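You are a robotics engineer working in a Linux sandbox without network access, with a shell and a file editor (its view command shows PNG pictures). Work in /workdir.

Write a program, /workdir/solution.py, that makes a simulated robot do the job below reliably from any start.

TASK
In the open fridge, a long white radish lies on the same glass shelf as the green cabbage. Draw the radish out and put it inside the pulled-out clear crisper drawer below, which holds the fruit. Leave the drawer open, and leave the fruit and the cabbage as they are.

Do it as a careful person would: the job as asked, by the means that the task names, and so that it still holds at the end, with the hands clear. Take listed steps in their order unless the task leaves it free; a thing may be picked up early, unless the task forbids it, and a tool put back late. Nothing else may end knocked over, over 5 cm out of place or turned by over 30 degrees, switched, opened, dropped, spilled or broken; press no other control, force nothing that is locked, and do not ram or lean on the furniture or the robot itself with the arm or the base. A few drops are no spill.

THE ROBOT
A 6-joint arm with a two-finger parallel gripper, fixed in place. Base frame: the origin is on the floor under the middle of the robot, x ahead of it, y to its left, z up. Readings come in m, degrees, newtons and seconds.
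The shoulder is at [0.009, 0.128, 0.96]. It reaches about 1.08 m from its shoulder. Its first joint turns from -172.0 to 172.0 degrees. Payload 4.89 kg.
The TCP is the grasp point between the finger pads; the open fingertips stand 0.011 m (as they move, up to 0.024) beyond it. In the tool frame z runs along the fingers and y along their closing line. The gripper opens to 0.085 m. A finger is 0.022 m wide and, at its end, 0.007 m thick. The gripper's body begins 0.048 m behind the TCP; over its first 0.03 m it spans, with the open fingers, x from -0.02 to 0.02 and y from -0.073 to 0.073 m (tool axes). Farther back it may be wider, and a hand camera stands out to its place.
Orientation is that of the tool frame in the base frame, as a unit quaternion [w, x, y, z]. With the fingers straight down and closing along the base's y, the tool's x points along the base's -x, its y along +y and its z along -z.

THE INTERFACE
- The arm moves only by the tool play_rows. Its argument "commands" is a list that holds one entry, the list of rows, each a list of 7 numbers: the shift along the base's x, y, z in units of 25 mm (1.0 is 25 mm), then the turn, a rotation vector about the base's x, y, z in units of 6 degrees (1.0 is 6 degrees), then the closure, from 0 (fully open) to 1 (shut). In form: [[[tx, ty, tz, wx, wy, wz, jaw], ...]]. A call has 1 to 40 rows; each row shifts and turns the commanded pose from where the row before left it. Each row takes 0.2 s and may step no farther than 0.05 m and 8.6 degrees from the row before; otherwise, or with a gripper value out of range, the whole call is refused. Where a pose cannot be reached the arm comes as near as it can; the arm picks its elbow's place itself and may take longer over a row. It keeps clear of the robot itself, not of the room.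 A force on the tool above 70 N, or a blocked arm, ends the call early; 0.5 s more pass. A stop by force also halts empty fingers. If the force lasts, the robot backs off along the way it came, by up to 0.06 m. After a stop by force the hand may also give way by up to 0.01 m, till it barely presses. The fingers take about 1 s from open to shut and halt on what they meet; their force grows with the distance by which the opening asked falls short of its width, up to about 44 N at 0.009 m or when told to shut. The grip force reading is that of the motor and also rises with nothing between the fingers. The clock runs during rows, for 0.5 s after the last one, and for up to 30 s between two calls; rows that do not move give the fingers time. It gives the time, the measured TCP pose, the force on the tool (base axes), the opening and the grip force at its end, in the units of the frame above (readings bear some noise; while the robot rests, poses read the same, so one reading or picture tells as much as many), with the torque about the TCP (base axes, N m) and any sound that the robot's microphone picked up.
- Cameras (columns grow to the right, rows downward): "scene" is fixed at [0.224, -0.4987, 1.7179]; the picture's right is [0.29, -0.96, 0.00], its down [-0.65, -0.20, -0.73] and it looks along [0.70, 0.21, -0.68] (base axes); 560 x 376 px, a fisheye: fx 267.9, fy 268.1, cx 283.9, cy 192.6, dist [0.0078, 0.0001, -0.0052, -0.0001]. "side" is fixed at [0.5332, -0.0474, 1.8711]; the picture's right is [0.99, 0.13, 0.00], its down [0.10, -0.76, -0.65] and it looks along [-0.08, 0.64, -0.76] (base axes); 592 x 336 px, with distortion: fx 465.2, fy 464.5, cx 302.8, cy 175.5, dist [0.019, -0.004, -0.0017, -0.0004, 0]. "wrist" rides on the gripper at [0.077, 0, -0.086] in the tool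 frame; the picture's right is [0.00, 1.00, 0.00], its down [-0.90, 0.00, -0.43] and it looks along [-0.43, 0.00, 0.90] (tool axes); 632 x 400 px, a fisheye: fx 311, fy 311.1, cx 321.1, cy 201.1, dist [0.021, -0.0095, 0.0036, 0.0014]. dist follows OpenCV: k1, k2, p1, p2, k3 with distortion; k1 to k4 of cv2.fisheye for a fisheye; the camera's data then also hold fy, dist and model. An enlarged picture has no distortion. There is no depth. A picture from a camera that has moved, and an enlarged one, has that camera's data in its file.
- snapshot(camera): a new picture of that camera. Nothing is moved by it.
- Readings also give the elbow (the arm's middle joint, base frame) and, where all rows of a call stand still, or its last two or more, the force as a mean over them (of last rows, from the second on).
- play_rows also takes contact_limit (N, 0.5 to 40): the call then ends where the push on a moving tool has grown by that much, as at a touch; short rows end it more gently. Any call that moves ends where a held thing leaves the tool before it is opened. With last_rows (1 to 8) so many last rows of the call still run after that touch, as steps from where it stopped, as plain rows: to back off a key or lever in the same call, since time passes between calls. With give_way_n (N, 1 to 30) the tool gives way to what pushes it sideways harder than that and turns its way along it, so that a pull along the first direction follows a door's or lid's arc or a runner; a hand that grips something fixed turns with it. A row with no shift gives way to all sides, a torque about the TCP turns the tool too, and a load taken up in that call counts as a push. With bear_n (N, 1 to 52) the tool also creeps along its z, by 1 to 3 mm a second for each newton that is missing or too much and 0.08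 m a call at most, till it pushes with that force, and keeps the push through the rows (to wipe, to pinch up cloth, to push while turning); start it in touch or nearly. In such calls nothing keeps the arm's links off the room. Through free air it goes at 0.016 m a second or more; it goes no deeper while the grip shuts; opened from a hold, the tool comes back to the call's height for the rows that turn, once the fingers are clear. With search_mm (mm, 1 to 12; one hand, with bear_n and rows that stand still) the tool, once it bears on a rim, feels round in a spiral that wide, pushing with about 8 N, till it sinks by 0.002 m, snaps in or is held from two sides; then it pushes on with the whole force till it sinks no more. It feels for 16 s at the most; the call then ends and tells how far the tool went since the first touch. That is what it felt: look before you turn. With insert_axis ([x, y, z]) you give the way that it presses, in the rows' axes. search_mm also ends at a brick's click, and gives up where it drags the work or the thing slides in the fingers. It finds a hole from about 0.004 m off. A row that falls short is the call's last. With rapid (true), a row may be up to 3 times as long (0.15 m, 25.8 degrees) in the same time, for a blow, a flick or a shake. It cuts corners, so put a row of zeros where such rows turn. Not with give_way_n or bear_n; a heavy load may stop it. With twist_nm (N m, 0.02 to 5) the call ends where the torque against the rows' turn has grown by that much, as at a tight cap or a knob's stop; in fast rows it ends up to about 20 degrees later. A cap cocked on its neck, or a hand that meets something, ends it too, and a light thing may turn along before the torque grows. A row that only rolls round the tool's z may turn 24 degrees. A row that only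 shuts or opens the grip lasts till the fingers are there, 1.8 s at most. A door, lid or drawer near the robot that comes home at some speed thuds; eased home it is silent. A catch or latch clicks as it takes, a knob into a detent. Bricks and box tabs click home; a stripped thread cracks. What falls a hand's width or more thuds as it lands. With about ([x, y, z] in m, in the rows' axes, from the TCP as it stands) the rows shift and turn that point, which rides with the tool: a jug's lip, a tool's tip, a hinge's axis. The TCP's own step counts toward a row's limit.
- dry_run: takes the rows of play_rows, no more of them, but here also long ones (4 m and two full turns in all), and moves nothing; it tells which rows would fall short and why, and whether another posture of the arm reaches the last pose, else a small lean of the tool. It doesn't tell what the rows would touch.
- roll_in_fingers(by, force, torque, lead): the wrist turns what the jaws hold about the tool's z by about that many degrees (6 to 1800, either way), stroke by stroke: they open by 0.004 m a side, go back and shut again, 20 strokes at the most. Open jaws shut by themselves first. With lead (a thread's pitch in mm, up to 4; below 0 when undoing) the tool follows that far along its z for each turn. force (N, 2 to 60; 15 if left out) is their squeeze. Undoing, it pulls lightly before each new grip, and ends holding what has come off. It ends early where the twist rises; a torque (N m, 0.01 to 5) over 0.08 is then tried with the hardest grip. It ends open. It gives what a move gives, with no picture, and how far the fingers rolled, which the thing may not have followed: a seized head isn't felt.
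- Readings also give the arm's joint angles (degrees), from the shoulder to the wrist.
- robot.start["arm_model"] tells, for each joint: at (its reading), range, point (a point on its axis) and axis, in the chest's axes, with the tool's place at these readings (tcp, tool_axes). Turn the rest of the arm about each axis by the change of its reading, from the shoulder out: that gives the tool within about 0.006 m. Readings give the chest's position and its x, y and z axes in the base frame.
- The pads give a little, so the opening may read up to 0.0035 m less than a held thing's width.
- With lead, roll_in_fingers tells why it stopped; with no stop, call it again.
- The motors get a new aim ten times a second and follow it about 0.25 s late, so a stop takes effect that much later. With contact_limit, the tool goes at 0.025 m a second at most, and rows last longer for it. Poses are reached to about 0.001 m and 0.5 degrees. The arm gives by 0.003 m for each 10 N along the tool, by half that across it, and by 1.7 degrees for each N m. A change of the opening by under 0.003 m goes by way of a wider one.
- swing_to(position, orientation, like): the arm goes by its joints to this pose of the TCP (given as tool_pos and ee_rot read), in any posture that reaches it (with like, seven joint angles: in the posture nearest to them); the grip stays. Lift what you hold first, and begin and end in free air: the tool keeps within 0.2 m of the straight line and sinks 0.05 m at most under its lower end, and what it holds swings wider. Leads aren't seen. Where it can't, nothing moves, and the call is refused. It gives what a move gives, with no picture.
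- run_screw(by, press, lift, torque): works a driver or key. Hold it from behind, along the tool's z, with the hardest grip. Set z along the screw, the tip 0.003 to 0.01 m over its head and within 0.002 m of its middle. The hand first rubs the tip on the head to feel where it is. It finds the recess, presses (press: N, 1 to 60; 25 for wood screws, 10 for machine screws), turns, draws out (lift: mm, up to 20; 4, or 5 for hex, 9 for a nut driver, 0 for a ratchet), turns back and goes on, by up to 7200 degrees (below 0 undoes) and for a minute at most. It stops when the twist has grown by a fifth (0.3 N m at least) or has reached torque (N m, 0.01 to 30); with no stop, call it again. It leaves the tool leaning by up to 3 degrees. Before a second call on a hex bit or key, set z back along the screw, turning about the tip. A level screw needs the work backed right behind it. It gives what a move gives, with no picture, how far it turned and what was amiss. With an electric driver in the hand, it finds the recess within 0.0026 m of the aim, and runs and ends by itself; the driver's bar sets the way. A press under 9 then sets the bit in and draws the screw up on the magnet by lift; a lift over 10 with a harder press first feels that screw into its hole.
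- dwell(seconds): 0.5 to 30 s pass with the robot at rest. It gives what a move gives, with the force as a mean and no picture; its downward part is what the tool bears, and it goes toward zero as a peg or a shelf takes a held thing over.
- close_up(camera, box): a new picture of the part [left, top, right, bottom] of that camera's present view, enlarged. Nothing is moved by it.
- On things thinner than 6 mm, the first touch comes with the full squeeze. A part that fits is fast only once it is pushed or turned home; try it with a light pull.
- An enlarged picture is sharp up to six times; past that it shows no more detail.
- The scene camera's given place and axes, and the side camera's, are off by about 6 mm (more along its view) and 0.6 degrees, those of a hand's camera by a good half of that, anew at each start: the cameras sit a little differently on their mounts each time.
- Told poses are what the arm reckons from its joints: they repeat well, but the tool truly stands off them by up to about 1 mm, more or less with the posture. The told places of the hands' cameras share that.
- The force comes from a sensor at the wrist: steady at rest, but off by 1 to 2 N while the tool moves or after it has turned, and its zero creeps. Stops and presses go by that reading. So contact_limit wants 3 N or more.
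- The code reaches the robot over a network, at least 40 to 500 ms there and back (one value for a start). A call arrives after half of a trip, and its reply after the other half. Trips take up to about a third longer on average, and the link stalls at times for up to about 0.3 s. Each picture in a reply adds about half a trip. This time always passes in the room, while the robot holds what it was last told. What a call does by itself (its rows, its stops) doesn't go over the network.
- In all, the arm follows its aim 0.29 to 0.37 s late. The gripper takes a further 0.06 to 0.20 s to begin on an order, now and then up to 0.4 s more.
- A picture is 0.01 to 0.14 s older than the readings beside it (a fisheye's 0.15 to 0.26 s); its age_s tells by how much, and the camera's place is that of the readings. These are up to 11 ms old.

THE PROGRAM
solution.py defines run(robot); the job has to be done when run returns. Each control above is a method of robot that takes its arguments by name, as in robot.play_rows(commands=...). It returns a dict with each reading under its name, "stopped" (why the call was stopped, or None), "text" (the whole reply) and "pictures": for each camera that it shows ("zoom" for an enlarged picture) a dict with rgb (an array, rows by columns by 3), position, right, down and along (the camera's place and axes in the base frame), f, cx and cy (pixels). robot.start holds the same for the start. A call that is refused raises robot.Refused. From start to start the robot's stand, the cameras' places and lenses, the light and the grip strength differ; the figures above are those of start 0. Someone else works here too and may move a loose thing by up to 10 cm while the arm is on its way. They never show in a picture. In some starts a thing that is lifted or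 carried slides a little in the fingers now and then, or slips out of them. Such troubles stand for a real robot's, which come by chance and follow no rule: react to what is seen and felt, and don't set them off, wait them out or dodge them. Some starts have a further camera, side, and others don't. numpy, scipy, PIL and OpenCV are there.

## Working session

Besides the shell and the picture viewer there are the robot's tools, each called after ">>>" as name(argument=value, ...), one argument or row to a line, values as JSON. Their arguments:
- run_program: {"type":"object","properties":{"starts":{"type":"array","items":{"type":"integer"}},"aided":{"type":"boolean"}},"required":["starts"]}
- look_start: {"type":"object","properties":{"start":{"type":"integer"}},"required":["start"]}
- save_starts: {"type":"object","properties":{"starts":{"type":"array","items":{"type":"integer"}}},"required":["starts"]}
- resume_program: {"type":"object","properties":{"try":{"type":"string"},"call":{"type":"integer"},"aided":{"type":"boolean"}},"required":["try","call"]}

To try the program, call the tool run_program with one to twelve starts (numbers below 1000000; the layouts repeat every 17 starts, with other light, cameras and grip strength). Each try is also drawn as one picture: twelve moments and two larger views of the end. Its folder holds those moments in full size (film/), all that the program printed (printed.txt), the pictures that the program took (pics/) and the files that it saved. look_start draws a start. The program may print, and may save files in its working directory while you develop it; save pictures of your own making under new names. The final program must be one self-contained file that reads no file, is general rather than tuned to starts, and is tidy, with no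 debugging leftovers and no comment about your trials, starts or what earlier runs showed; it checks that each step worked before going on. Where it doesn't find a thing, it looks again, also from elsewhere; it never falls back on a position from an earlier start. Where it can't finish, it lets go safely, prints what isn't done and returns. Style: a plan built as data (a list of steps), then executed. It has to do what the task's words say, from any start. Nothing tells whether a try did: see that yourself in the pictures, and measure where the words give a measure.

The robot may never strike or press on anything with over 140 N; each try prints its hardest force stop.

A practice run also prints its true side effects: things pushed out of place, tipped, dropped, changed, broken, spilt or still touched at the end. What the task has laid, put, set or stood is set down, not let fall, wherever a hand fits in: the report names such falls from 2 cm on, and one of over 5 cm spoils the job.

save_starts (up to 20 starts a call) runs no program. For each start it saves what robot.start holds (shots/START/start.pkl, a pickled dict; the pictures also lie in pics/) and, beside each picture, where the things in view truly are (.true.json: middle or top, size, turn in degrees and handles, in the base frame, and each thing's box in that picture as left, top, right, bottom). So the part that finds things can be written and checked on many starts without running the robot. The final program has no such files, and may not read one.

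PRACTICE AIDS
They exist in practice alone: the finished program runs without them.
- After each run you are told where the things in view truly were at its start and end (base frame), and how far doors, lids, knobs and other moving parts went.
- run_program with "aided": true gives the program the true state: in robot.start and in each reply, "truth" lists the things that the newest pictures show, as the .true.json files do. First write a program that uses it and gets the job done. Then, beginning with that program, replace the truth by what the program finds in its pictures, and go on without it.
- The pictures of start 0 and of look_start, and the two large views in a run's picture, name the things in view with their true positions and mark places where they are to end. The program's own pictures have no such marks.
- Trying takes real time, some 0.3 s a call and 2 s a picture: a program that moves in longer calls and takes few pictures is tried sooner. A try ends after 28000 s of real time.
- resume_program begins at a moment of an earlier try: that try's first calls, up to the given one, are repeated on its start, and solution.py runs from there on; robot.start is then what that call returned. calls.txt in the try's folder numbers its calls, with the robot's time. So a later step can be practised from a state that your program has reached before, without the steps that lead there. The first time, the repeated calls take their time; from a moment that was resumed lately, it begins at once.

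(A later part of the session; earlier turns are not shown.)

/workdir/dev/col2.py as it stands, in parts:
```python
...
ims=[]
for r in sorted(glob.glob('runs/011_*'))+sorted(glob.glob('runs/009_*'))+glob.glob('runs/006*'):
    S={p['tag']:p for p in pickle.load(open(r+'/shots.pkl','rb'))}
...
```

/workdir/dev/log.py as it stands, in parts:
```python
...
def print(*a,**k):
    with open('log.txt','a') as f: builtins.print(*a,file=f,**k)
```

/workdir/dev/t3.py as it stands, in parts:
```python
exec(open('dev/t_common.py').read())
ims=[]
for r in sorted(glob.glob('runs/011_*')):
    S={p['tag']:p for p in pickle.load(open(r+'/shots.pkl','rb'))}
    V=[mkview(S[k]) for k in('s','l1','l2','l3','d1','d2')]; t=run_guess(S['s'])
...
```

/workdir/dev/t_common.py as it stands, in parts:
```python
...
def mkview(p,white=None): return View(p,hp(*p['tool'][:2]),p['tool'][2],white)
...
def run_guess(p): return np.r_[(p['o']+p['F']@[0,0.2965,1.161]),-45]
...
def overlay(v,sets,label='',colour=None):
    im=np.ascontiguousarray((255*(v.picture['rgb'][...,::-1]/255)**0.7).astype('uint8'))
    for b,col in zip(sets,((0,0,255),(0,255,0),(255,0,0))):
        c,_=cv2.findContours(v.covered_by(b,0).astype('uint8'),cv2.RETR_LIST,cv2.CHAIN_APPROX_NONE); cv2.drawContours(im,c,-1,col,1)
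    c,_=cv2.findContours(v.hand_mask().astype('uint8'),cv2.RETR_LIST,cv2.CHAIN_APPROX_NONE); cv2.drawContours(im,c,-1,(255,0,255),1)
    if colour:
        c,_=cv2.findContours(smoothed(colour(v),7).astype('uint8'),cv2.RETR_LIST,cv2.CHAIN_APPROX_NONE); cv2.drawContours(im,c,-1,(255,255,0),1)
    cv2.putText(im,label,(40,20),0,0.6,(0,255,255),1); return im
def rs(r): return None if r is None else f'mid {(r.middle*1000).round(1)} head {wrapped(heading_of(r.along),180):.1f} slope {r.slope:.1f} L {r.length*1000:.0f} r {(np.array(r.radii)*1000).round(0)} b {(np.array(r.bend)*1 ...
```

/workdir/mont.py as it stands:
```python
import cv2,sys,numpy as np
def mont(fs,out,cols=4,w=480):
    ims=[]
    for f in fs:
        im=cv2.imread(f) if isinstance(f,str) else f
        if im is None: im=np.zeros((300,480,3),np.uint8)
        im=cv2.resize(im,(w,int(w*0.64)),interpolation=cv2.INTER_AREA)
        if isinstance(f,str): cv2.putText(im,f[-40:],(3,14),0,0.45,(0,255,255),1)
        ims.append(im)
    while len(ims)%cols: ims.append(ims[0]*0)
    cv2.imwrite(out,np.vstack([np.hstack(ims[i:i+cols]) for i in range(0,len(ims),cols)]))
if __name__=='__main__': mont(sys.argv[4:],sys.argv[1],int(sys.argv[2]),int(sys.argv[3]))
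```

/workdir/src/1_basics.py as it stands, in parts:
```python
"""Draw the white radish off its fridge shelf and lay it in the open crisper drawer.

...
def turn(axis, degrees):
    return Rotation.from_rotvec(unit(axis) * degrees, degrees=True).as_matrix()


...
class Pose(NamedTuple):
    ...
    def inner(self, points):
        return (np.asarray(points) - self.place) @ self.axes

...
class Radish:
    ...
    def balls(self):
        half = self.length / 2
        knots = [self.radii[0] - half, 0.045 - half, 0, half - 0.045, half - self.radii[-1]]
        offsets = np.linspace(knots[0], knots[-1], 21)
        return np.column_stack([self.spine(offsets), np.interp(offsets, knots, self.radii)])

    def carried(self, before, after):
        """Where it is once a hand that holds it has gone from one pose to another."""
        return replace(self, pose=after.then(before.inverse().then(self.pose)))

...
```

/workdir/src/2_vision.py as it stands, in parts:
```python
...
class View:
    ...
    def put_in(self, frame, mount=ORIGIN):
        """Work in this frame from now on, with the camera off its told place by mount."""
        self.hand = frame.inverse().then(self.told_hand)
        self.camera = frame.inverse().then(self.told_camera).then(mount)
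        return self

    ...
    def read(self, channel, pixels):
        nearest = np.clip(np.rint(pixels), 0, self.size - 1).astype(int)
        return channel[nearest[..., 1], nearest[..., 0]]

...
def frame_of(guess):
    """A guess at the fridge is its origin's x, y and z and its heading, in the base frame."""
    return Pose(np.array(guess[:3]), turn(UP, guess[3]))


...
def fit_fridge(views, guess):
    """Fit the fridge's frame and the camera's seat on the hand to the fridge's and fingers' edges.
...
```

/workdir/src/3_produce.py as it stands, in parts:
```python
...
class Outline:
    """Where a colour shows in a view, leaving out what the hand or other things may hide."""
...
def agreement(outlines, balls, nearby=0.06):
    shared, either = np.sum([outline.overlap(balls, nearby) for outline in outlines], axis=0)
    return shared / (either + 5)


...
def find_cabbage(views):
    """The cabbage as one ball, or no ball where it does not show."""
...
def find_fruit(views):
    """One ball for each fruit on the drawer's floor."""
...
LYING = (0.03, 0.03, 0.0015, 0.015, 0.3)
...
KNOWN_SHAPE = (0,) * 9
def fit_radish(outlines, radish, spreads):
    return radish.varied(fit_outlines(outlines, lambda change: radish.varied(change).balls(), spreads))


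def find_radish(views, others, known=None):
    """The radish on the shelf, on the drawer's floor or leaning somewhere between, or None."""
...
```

View /workdir/m.png

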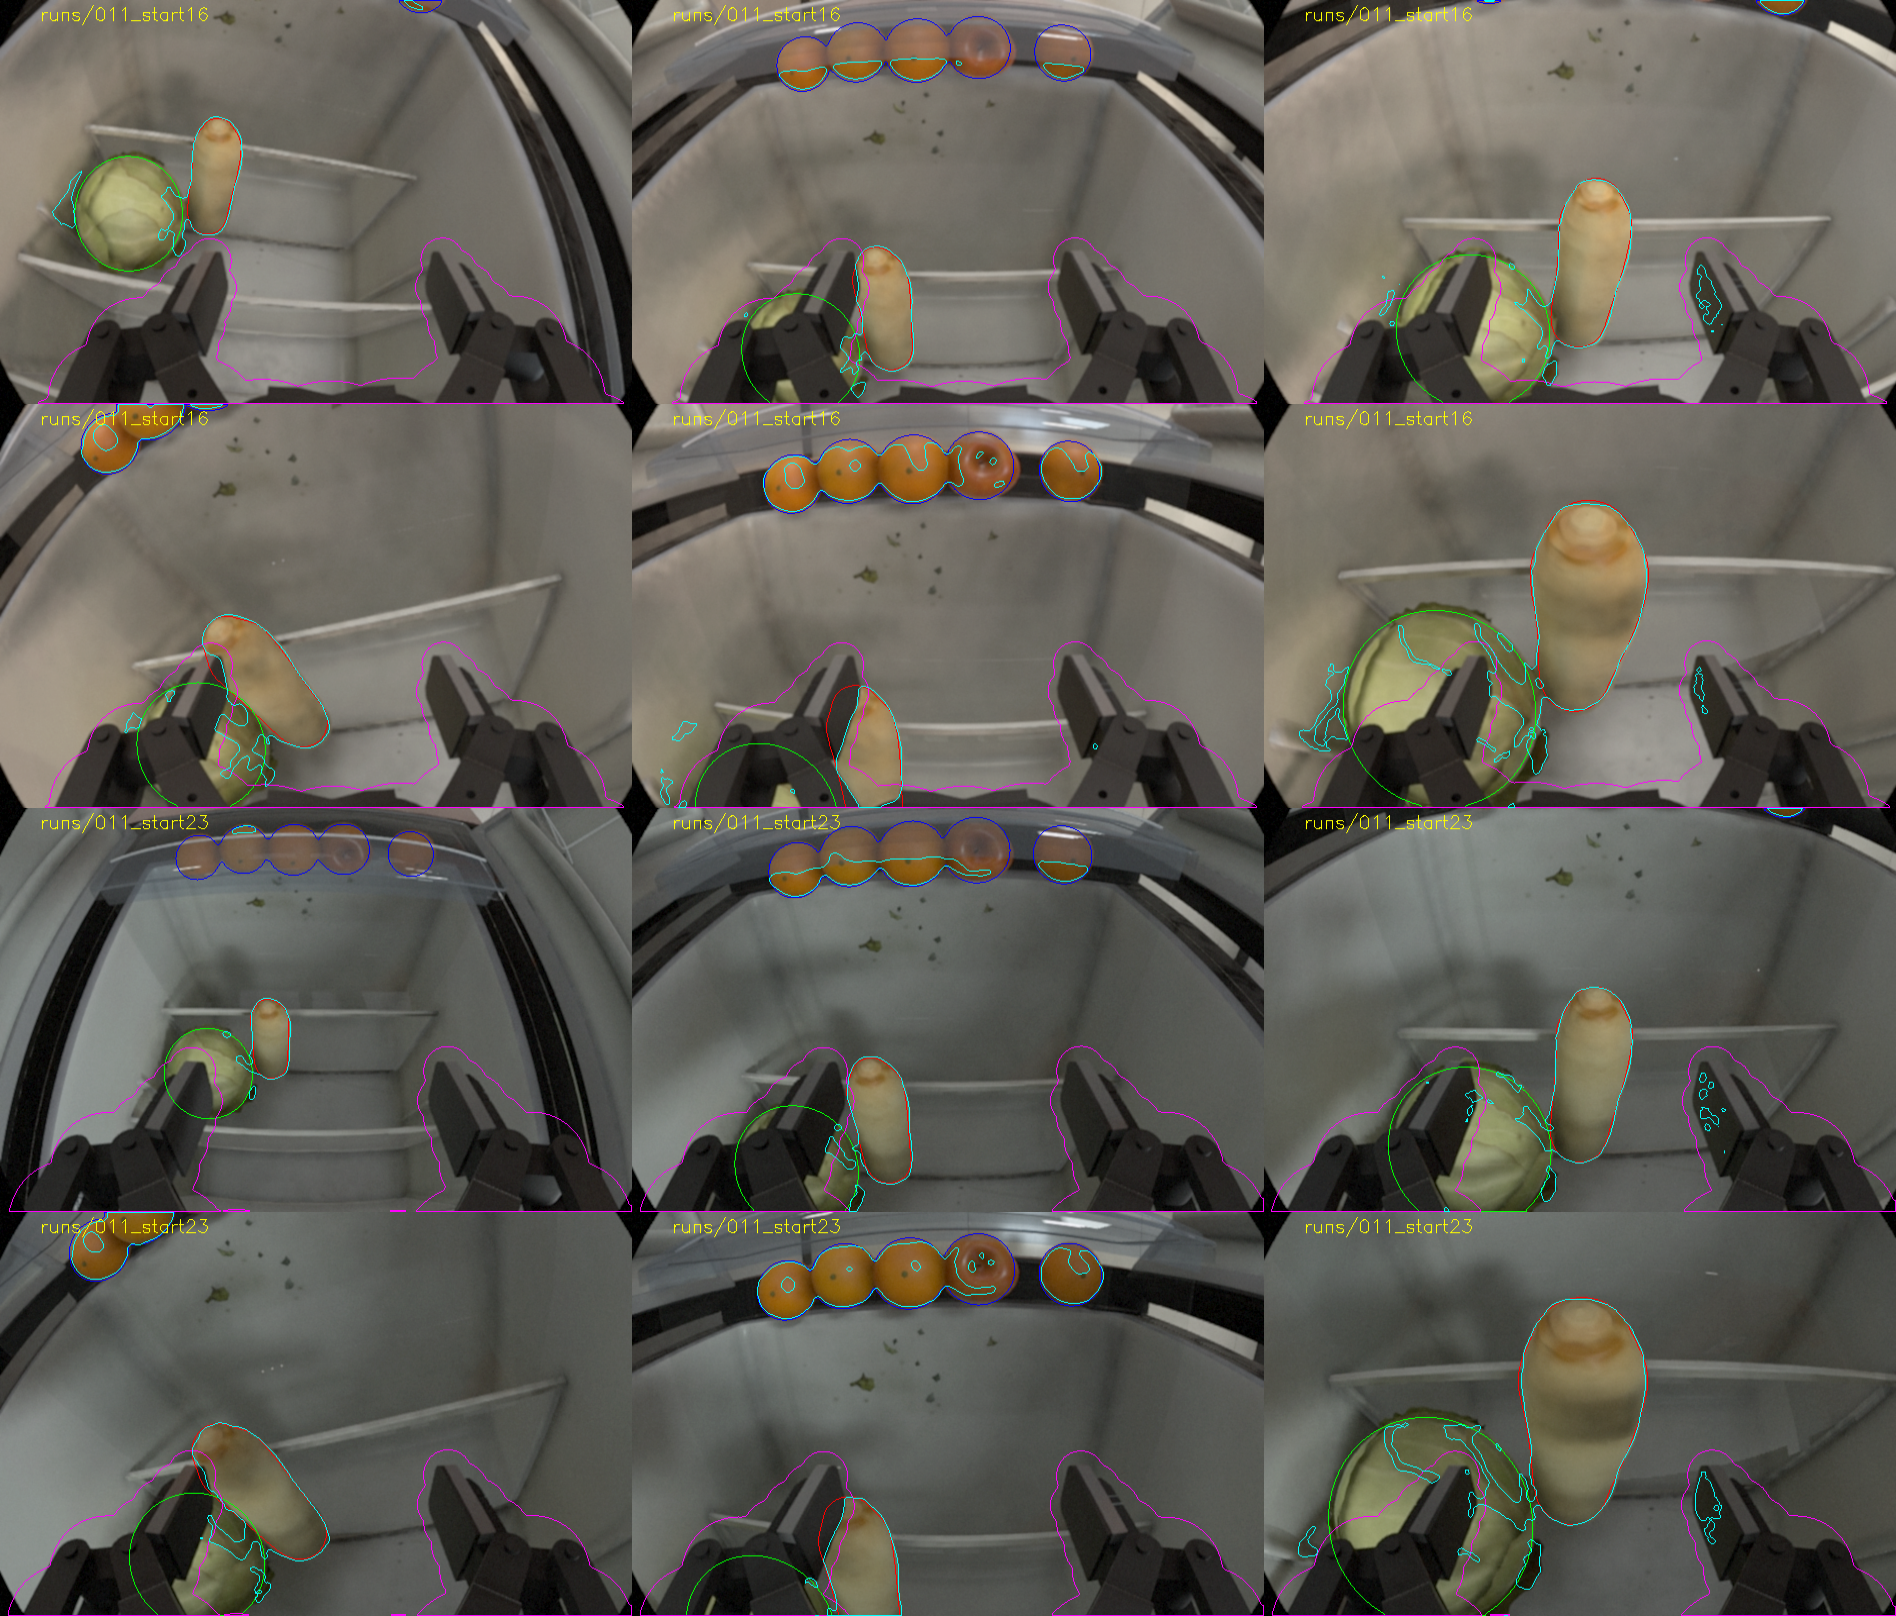

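```bash
cd /workdir && cat >> src/3_produce.py <<'E'
def find_held_radish(view, expected, others):
    """How the radish now sits between the pads, in which it may slide and swing, or None."""
    hand, outlines = view.hand, [Outline(view, radish_colour, others)]

    def slid(swing, along, down):
        axes = turn(hand.axes[:, 1], swing) @ expected.pose.axes
        across = np.cross(hand.axes[:, 1], axes[:, 0])
        return replace(expected, pose=Pose(hand.place + along * axes[:, 0] + down * across, axes))

    def settled(guess):
        return fit_radish(outlines, guess, (0.002, 0.002, 0.002, 0.03, 0.02) + KNOWN_SHAPE)

    radish = settled(expected)
    score = agreement(outlines, radish.balls())
    if score < 0.85:
        guesses = product(range(-104, 105, 8), np.arange(-0.1, 0.11, 0.02), (-0.016, -0.008, 0, 0.008, 0.016))
        other = settled(max((slid(*guess) for guess in guesses), key=lambda r: agreement(outlines, r.balls())))
        if agreement(outlines, other.balls()) > score + 0.05:
            radish, score = other, agreement(outlines, other.balls())
    return radish if score > 0.6 else None


E
cat > dev/t4.py <<'E'
exec(open('dev/t_common.py').read())
ims=[]
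def tr(p):
    T=p['truth']; T=T['things'] if isinstance(T,dict) else T
    for t in T:
        if t['name']=='white radish': return (frame_of(run_guess(p)).inner(t['centre'])*1000).round(0),t['yaw'],t['tilt']
for r in sorted(glob.glob('runs/009_*'))+['runs/007_start5','runs/006_start5','runs/006_start6']:
    S={p['tag']:p for p in pickle.load(open(r+'/shots.pkl','rb'))}
    ks=[k for k in ('face','l1','l2','l3','pre') if k in S and not (k=='l2' and r[14:] in ('4','7','9','11'))]
    V=[mkview(S[k]) for k in ks]; t=run_guess(S['l1'])
    g,m=fit_fridge(V,t); white=V[2].white
    mk=lambda k: mkview(S[k],white).put_in(frame_of(g),m)
    V=[mk(k) for k in ks]
    c=find_cabbage(V[1:]); f=find_fruit([mk('check')] if 'check' in S else V[:2]); o=np.vstack([c,f]); rd=find_radish(V[1:],o)
    print(r[5:],(c[0]*1000).round(0),len(f),rs(rd))
    if 'slid' in S:
        e=rd.carried(mk('in').hand,mk('open').hand); v=mk('open'); O=[Outline(v,radish_colour,o)]
        e2=fit_radish(O,e,LYING+KNOWN_SHAPE); print('   open',rs(e)[:48],'|',rs(e2)[:48],round(agreement(O,e.balls()),2),round(agreement(O,e2.balls()),2),tr(S['open']))
        v=mk('turned'); e=e.carried(mk('slid').hand,v.hand); t0=time.time(); h=find_held_radish(v,e,o); O=[Outline(v,radish_colour,o)]
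        print('   turned',rs(h)[:48] if h else None,round(agreement(O,e.balls()),2),h and round(agreement(O,h.balls()),2),tr(S['turned']),round(time.time()-t0,1))
        if r[5:] in('009_start2','007_start5','009_start4','009_start8'): ims+=[overlay(mk('open'),[e2.balls(),c,f],r,radish_colour),overlay(v,[(h or e).balls(),c,f],r,radish_colour)]
    if r[5:] in('009_start2','007_start5','009_start4','006_start5'):
        v=mk('check'); h=find_radish([v,v],o,rd); print('   check',rs(h),tr(S['check'])); ims.append(overlay(v,[(h or e).balls(),c,f],r,radish_colour))
mont(ims,'m.png',3,632)
E
python dev/t4.py
```

```text
009_start0 [171.  78.  85.  82.] 5 mid [51.  58.5 34.9] head -5.6 slope 1.5 L 269 r [20. 36. 33. 31. 22.] b [ 1.  5. -1.]
   open mid [ 8.1 24.2 36. ] head -6.5 slope 1.7 L 269 r | mid [10.  24.2 33.8] head -7.6 slope 1.7 L 269 r 0.86 0.88 (array([10., 26., 37.]), -139.0, 0)
   turned mid [  13.6 -100.3   52.1] head 86.9 slope 1.6 L 0.88 0.94 (array([  15., -101.,   55.]), 135.0, 0) 0.0
009_start1 [165.  76.  86.  82.] 5 mid [48.7 57.4 35. ] head -5.9 slope 1.2 L 268 r [20. 36. 33. 31. 22.] b [ 2.  4. -0.]
   open mid [ 5.1 19.9 35.8] head -6.7 slope 1.4 L 268 r | mid [ 4.5 23.  34.2] head -8.1 slope 2.3 L 268 r 0.87 0.96 (array([ 7., 24., 37.]), -139.0, 0)
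   turned mid [  5.5 -99.5  51.8] head 86.1 slope 1.1 L 26 0.8 0.95 (array([  11., -100.,   56.]), 135.0, 1) 0.0
009_start10 [171.  79.  86.  82.] 5 mid [51.4 58.8 33.7] head -5.6 slope 1.2 L 269 r [20. 36. 33. 31. 21.] b [ 1.  4. -1.]
   open mid [ 6.8 23.1 37.4] head -6.6 slope 1.2 L 269 r | mid [10.  22.6 34. ] head -7.7 slope 1.8 L 269 r 0.81 0.92 (array([10., 24., 37.]), -139.0, 0)
   turned mid [  11.  -100.9   55.1] head 87.4 slope 2.1 L 0.83 0.96 (array([  12., -101.,   58.]), 136.0, 0) 0.0
009_start11 [165.  76.  90.  83.] 5 mid [48.9 59.8 34.4] head -5.8 slope 1.1 L 270 r [21. 36. 35. 31. 23.] b [ 1.  4. -1.]
   open mid [ 4.9 23.2 35.8] head -6.8 slope 1.2 L 270 r | mid [ 7.2 24.4 33.8] head -7.7 slope 1.7 L 270 r 0.92 0.95 (array([10., 24., 37.]), -139.0, 0)
   turned mid [   8.2 -101.3   50.7] head 86.5 slope 1.3 L 0.83 0.93 (array([  13., -102.,   55.]), 136.0, 1) 0.0
009_start12 [166.  77.  89.  83.] 5 mid [50.1 60.  34.2] head -5.7 slope 1.2 L 269 r [21. 36. 34. 31. 24.] b [ 2.  4. -1.]
   open mid [ 5.7 22.7 38.2] head -6.9 slope 1.2 L 269 r | mid [ 9.7 22.2 34.3] head -8.1 slope 2.1 L 269 r 0.78 0.91 (array([11., 22., 37.]), -139.0, 1)
   turned mid [  10.5 -100.7   54.1] head 87.2 slope 2.2 L 0.79 0.96 (array([  12., -101.,   57.]), 136.0, 1) 0.0
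009_start13 [164.  77.  88.  83.] 5 mid [48.6 60.5 33.6] head -5.5 slope 1.1 L 268 r [20. 36. 35. 31. 24.] b [ 1.  4. -0.]
   open mid [ 6.  23.  37.6] head -6.7 slope 1.3 L 268 r | mid [ 8.1 24.  34.3] head -7.9 slope 2.2 L 268 r 0.88 0.96 (array([10., 23., 37.]), -139.0, 0)
   turned mid [ 10.  -99.   52.2] head 87.5 slope 1.9 L 26 0.75 0.94 (array([  12., -101.,   56.]), 136.0, 0) 0.0
009_start2 [168.  78.  88.  83.] 5 mid [50.5 59.3 34.1] head -5.6 slope 1.3 L 268 r [21. 37. 35. 31. 22.] b [ 2.  3. -0.]
   open mid [ 5.5 22.4 36.4] head -6.4 slope 0.9 L 268 r | mid [ 6.7 22.4 34.4] head -7.3 slope 1.7 L 268 r 0.89 0.96 (array([ 8., 24., 37.]), -139.0, 0)
   turned mid [  4.3 -94.6 -43.6] head 54.7 slope 84.5 L 2 0.46 0.94 (array([ 10., -97., -39.]), 135.0, 81) 0.6
   check mid [  92.   -94.9 -136.5] head 88.2 slope 0.0 L 268 r [21. 37. 35. 31. 22.] b [ 2.  3. -0.] (array([  93.,  -95., -136.]), 135.0, 43)
009_start3 [168.  79.  88.  83.] 5 mid [50.8 60.6 33.9] head -5.5 slope 1.1 L 269 r [21. 37. 34. 31. 23.] b [ 2.  4. -0.]
   open mid [ 7.7 23.2 36.9] head -6.6 slope 1.0 L 269 r | mid [ 9.  24.4 33.9] head -8.0 slope 1.8 L 269 r 0.87 0.95 (array([ 9., 24., 37.]), -139.0, 1)
   turned mid [ 10.3 -99.8  52.3] head 87.3 slope 0.4 L 26 0.82 0.95 (array([  12., -101.,   56.]), 136.0, 2) 0.0
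009_start4 [165.  78.  86.  82.] 5 mid [48.4 58.6 34.2] head -5.7 slope 1.0 L 269 r [21. 36. 34. 31. 22.] b [ 2.  3. -0.]
   open mid [ 5.3 21.3 35.4] head -7.6 slope 1.5 L 269 r | mid [ 8.2 23.2 34.3] head -8.5 slope 2.1 L 269 r 0.92 0.95 (array([11., 24., 37.]), -139.0, 0)
   turned mid [   8.1 -100.3   48.2] head 88.0 slope 0.5 L 0.77 0.92 (array([  15., -101.,   51.]), 137.0, 2) 0.0
   check mid [  15.2  -97.7 -137.5] head -89.8 slope 0.1 L 269 r [21. 36. 34. 31. 22.] b [ 2.  3. -0.] (array([  15.,  -99., -135.]), 137.0, 0)
009_start7 [172.  85.  87.  85.] 5 mid [50.8 59.3 34.3] head -5.5 slope 1.3 L 270 r [20. 36. 34. 31. 23.] b [ 1.  5. -1.]
   open mid [ 7.5 24.  35.5] head -6.1 slope 1.8 L 270 r | mid [ 3.6 25.7 34.5] head -3.7 slope 1.8 L 270 r 0.89 0.9 (array([ 9., 25., 37.]), -139.0, 0)
   turned mid [  13.4 -101.5   53.9] head 88.2 slope 1.9 L 0.85 0.94 (array([  15., -101.,   57.]), 136.0, 0) 0.0
009_start8 [169.  80.  85.  83.] 5 mid [49.3 59.2 34.5] head -5.1 slope 1.5 L 268 r [20. 34. 34. 31. 23.] b [ 1.  4. -1.]
   open mid [ 5.  22.9 36.1] head -6.6 slope 1.5 L 268 r | mid [ 7.7 24.9 34.3] head -8.0 slope 2.3 L 268 r 0.91 0.95 (array([ 9., 25., 37.]), -139.0, 0)
   turned mid [  10.6 -100.2   52.7] head 86.8 slope 2.6 L 0.87 0.94 (array([  14., -102.,   56.]), 135.0, 0) 0.0
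009_start9 [169.  79.  88.  83.] 5 mid [51.4 61.  34.5] head -5.6 slope 1.4 L 270 r [21. 36. 35. 31. 24.] b [ 1.  4. -1.]
   open mid [ 8.  24.6 36.9] head -6.2 slope 1.0 L 270 r | mid [ 8.1 24.6 34.9] head -7.0 slope 1.9 L 270 r 0.87 0.96 (array([ 8., 24., 37.]), -139.0, 0)
   turned mid [  13.  -100.4   52.8] head 87.5 slope 1.1 L 0.8 0.92 (array([  13., -101.,   56.]), 136.0, 0) 0.0
007_start5 [167.  78.  88.  83.] 5 mid [50.2 58.  34.8] head -5.5 slope 1.2 L 268 r [20. 36. 33. 31. 22.] b [ 2.  4. -0.]
   open mid [ 5.8 21.  36.7] head -6.0 slope 1.4 L 268 r | mid [ 9.9 22.8 34.4] head -7.6 slope 1.9 L 268 r 0.89 0.95 (array([10., 24., 37.]), -139.0, 0)
   turned mid [  -2.3 -101.2   32.4] head -76.2 slope 76.3 0.46 0.87 (array([  11., -108.,   -4.]), 167.0, 70) 0.6
   check mid [   1.7  -86.4 -136.2] head -75.3 slope 0.0 L 268 r [20. 36. 33. 31. 22.] b [ 2.  4. -0.] (array([   1.,  -86., -134.]), 151.0, 10)
006_start5 [166.  77.  89.  83.] 5 mid [49.9 58.7 34.8] head -5.4 slope 1.3 L 267 r [21. 36. 34. 31. 24.] b [ 1.  4. -1.]
   check mid [ -12.3  -99.5 -136.4] head -52.6 slope 0.0 L 267 r [21. 36. 34. 31. 24.] b [ 1.  4. -1.] (array([ -12., -101., -135.]), 175.0, 0)
006_start6 [171.  80.  86.  83.] 5 mid [51.5 60.5 32.9] head -5.3 slope 1.4 L 268 r [21. 36. 34. 31. 22.] b [ 1.  5. -0.]
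```

View /workdir/m.png

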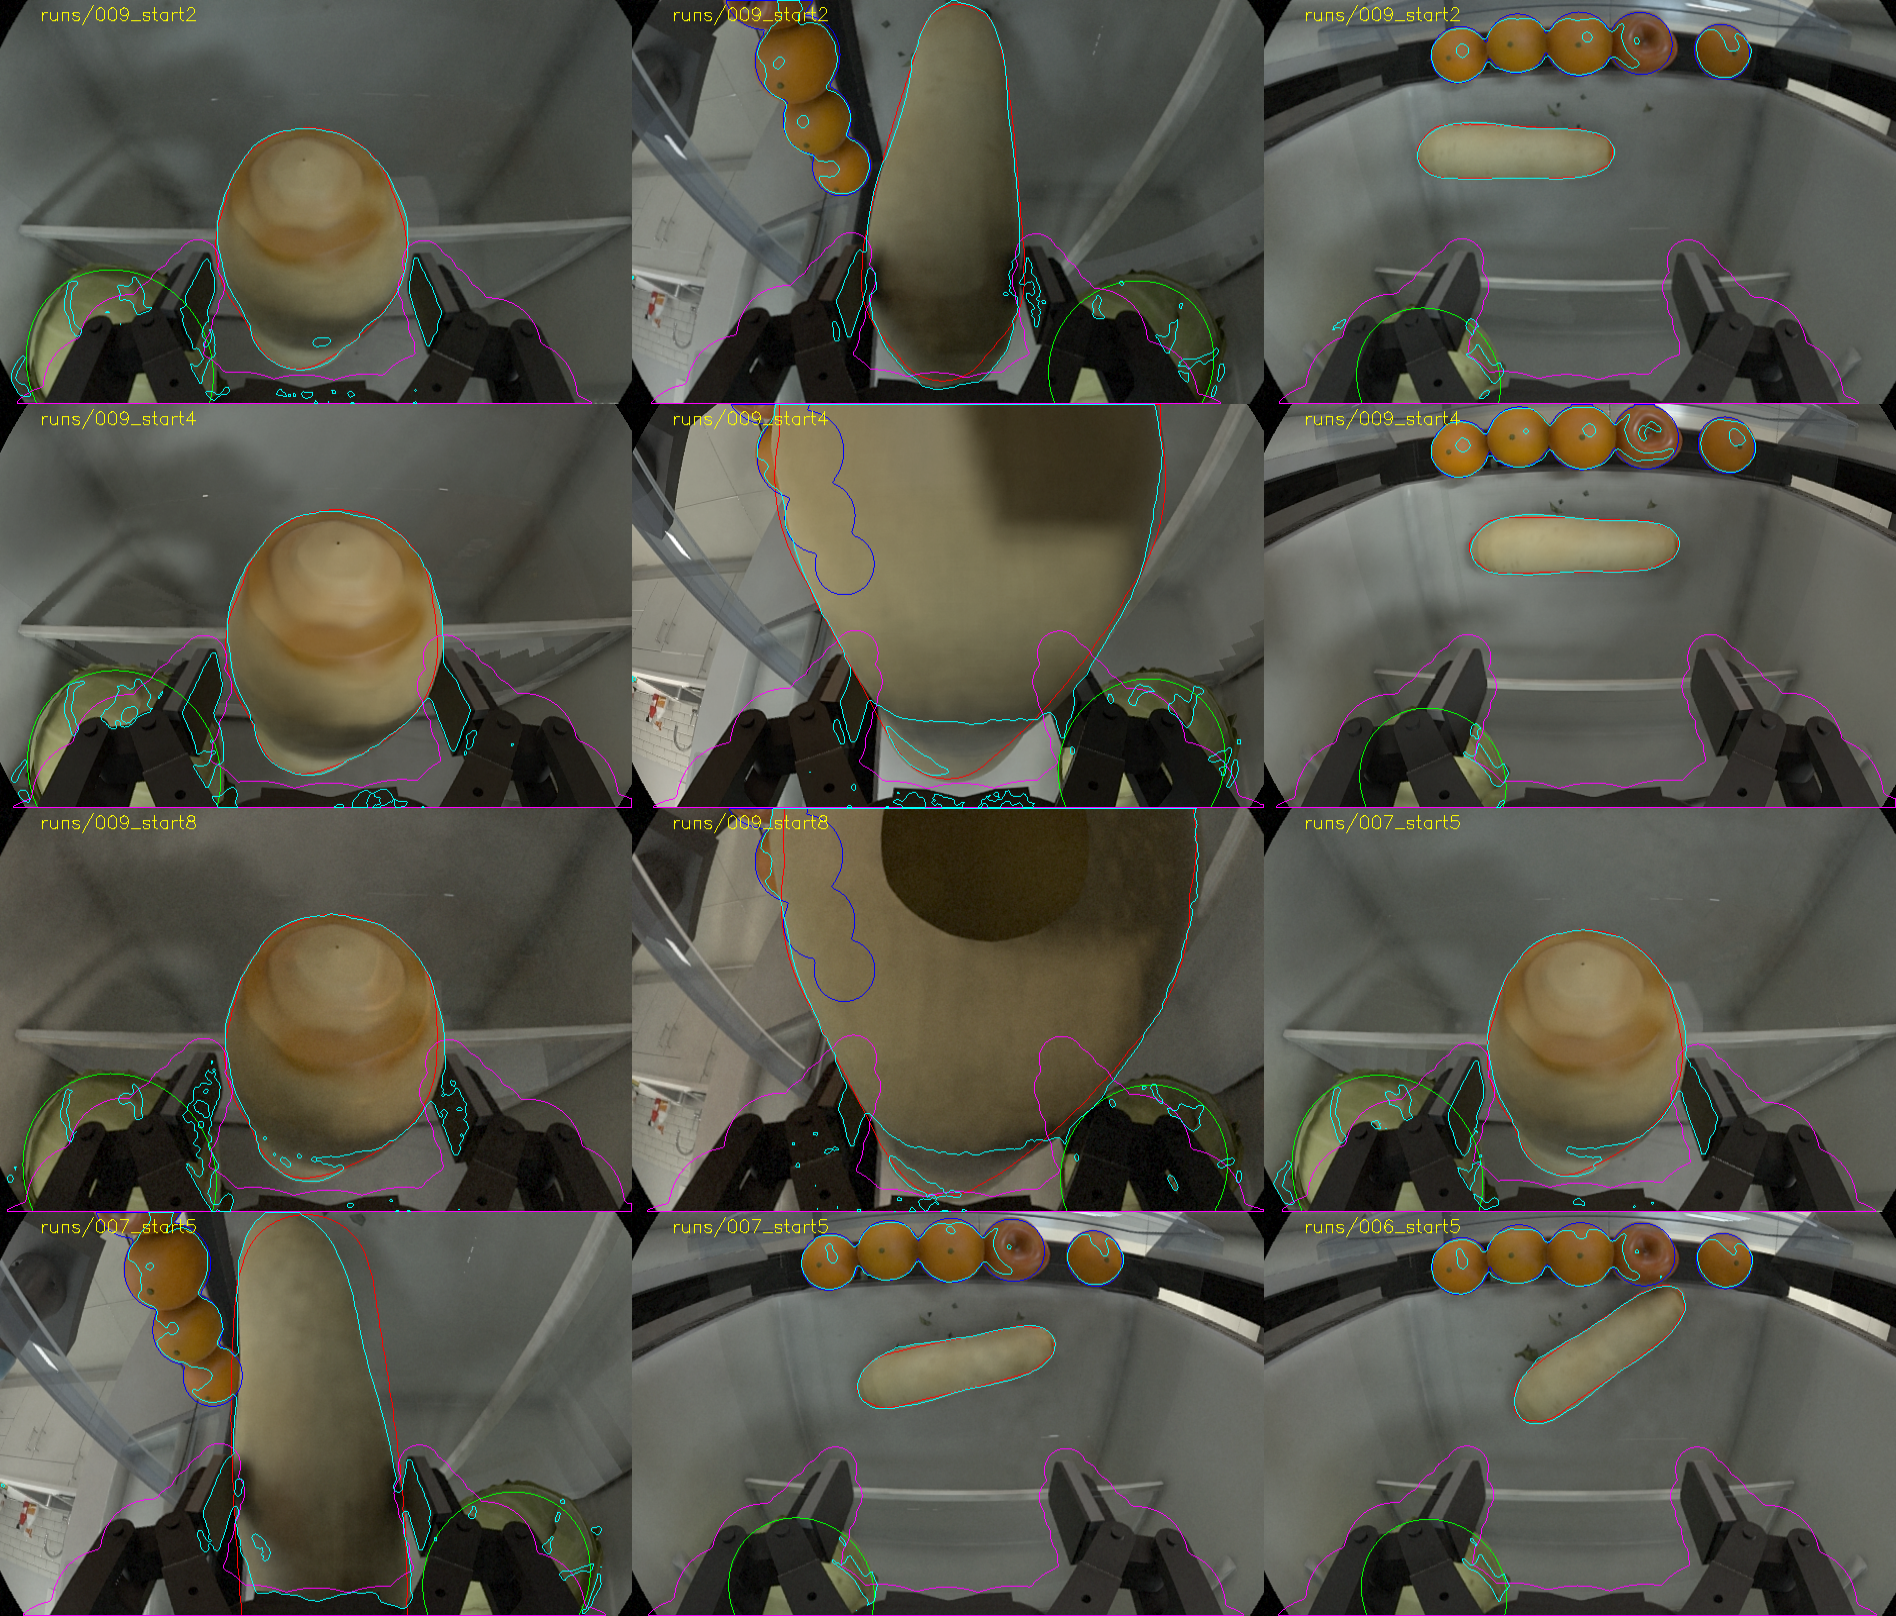

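```bash
cd /workdir && ls runs/006_start5 runs/007_start5; cut -c1-230 runs/006_start5/printed.txt | tail -22; echo; cut -c1-200 runs/007_start5/printed.txt | tail -22; tail -5 runs/009_start2/calls.txt | cut -c1-400
```

```text
runs/006_start5:
calls.txt
film
film.png
pics
printed.txt
shots.pkl
solution.py

runs/007_start5:
calls.txt
film
film.png
pics
printed.txt
shots.pkl
solution.py
look1 t 5.0 p [-0.051  0.075  1.365] F [ 2.1 -0.1 -0.7] Mt [-0.31 -0.08 -0.02] w 0.0851 0.0  
look2 t 7.5 p [0.05  0.181 1.36 ] F [ 1.3  0.8 -0.4] Mt [-0.18  0.07 -0.02] w 0.0851 0.0  
look3 t 10.2 p [-0.06   0.179  1.28 ] F [ 0.9 -0.2  0.9] Mt [-0.18  0.08 -0.02] w 0.0851 0.0  
pre t 12.9 p [0.046 0.27  1.261] F [ 1.2 -0.1 -0.2] Mt [-0.23 -0.04 -0.03] w 0.0851 0.1  
in t 17.5 p [0.046 0.314 1.2  ] F [0.1 0.1 0.4] Mt [-0.01  0.03 -0.01] w 0.0851 0.0  
grip t 20.2 p [0.047 0.314 1.2  ] F [-0.2 -3.2 -0.1] Mt [ 0.02 -0.02 -0.  ] w 0.0712 27.4  ['mean force: [-1.05, -1.07, 0.18]']
left t 22.1 p [0.017 0.307 1.207] F [ 1.4  0.1 -5. ] Mt [ 0.16 -0.03  0.1 ] w 0.0707 27.1  
       white radish [0.023 0.351 1.202] -138.0 4
out t 24.5 p [-0.02   0.24   1.225] F [ 0.8 -0.  -5.1] Mt [-0.01 -0.1   0.04] w 0.0704 25.4  
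       white radish [-0.013  0.284  1.214] -139.0 14
dwell t 26.4 p [-0.02   0.24   1.225] F [ 0.5 -0.6 -4.5] Mt [ 0.03 -0.06  0.04] w 0.0704 26.0  ['mean force: [-0.36, -0.94, -4.61]']
turn t 30.9 p [-0.028  0.187  1.224] F [-2.4 -0.8  0.6] Mt [ 0.01 -0.23 -0.01] w 0.0 11.0 stopped in row 18: the held thing left the tool; the commanded pose is now the measured one ['stopped in row 18: the held thing left the too
       white radish [-0.012  0.193  1.026] 175.0 0
       apple [-0.066  0.068  1.02 ] -24.0 9
down t 34.6 p [-0.017  0.195  1.084] F [-6.2 -5.2 56.3] Mt [-0.34 -0.53 -0.06] w 0.0 17.3  
       white radish [-0.012  0.196  1.026] 175.0 0
       apple [-0.066  0.071  1.02 ] -24.0 9
touch t 36.0 p [-0.018  0.196  1.084] F [-1.6 -1.1  3.1] Mt [ 0.08 -0.06  0.  ] w 0.0 21.5 stopped in row 3: the force on the tool changed by as much as was asked; the commanded pose now lies on the row's line, as far along as the
dwell t 38.0 p [-0.018  0.196  1.084] F [-1.1 -1.2  3.5] Mt [ 0.09  0.02 -0.04] w 0.0 21.9  ['mean force: [-1.94, -0.04, 3.2]']
grip t 40.9 p [-0.018  0.196  1.084] F [ 0.1  0.6 -0.1] Mt [0.08 0.01 0.  ] w 0.0851 0.0  ['mean force: [0.24, 0.16, -0.35]']
up t 44.7 p [-0.037  0.186  1.282] F [ 0.9  0.8 -1.4] Mt [0.12 0.05 0.01] w 0.0851 0.0  
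check t 49.5 p [0.    0.149 1.31 ] F [ 3.9  3.9 -3.8] Mt [-0.55  0.44 -0.  ] w 0.0851 0.1  

in t 17.4 p [0.045 0.292 1.197] F [-0.  -0.1  0.4] Mt [ 0.01  0.01 -0.01] w 0.0851 0.0  
grip t 20.3 p [0.045 0.292 1.198] F [-0.5 -0.6 -0.1] Mt [ 0.07 -0.08 -0.01] w 0.0688 27.3  
drag t 23.2 p [0.    0.256 1.198] F [ 0.8  1.2 -2.6] Mt [ 0.2  -0.03  0.08] w 0.0688 27.4  
       white radish [0.011 0.321 1.198] -139.0 0
grip t 25.4 p [0.    0.255 1.199] F [-0.  -0.4  0. ] Mt [ 0.01 -0.06  0.02] w 0.0851 0.1  
slide t 29.2 p [0.004 0.309 1.195] F [-0.  -0.1 -0.1] Mt [-0.01 -0.03  0.  ] w 0.0851 0.1  
dwell t 31.1 p [0.004 0.309 1.195] F [ 0.1 -0.1 -0.2] Mt [-0.03 -0.05  0.02] w 0.0851 0.0  
grip t 33.4 p [0.005 0.308 1.196] F [ 1.3 -2.2  0.5] Mt [ 0.11  0.01 -0.01] w 0.072 28.3  
lift t 35.2 p [0.003 0.298 1.204] F [-0.1 -0.1 -8.4] Mt [-0.    0.08  0.  ] w 0.072 27.4  
       white radish [0.006 0.311 1.206] -138.0 1
dwell t 37.1 p [0.002 0.298 1.204] F [-0.4 -0.4 -8.9] Mt [0.04 0.03 0.01] w 0.072 27.0  
turn t 41.9 p [0.    0.198 1.214] F [-3.7 -1.2 -0.4] Mt [-0.14 -0.24  0.02] w 0.0739 27.7  
       white radish [0.009 0.189 1.157] 167.0 70
down t 44.9 p [0.    0.198 1.13 ] F [-3.8 -2.   2. ] Mt [-0.19 -0.33  0.01] w 0.0216 1.2 stopped in row 8: the held thing left the tool; the commande 
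       white radish [0.    0.218 1.027] 151.0 21
grip t 47.3 p [0.    0.198 1.13 ] F [-4.  -1.6  1.3] Mt [-0.14 -0.38  0.02] w 0.0851 0.1  
       white radish [0.001 0.21  1.027] 151.0 10
22 29.9 s snapshot
23 31.5 s play_rows
24 33.5 s play_rows
25 37.5 s play_rows
26 37.5 s snapshot
```

```bash
cd /workdir && grep -hoiE "\[['\"][^]]*(leant|hardest|blocked|stops so far|sound|thud|heard)[^]]*\]" runs/*/log.txt runs/*/printed.txt | cut -c1-420 | sort | uniq -c | sort -rn | head -12; grep -hoE "stopped in row [0-9]+: [a-z' ]+" runs/*/log.txt runs/*/printed.txt | sed 's/row [0-9]*//' | sort | uniq -c
```

```text
     20 ['stops so far: 1']
     10 ['hardest press of base, trunk or arm so far: 32 N', 'stops so far: 1']
     10 ['hardest press of base, trunk or arm so far: 31 N', 'stops so far: 1']
      1 ['the wrist leant on something, up to 86 N', 'hardest press of base, trunk or arm so far: 31 N', 'stops so far: 1']
      1 ['the wrist leant on something, up to 37 N', 'stops so far: 1']
      1 ['the wrist leant on something, up to 168 N', 'stops so far: 1']
      1 ['the wrist leant on something, up to 162 N', 'hardest press of base, trunk or arm so far: 32 N', 'stops so far: 1']
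      1 stopped in : the arm was blocked
      4 stopped in : the arm was blocked 
     11 stopped in : the force on the tool changed by as much  
      4 stopped in : the force on the tool changed by as much as was asked
      4 stopped in : the held thing left the tool
```

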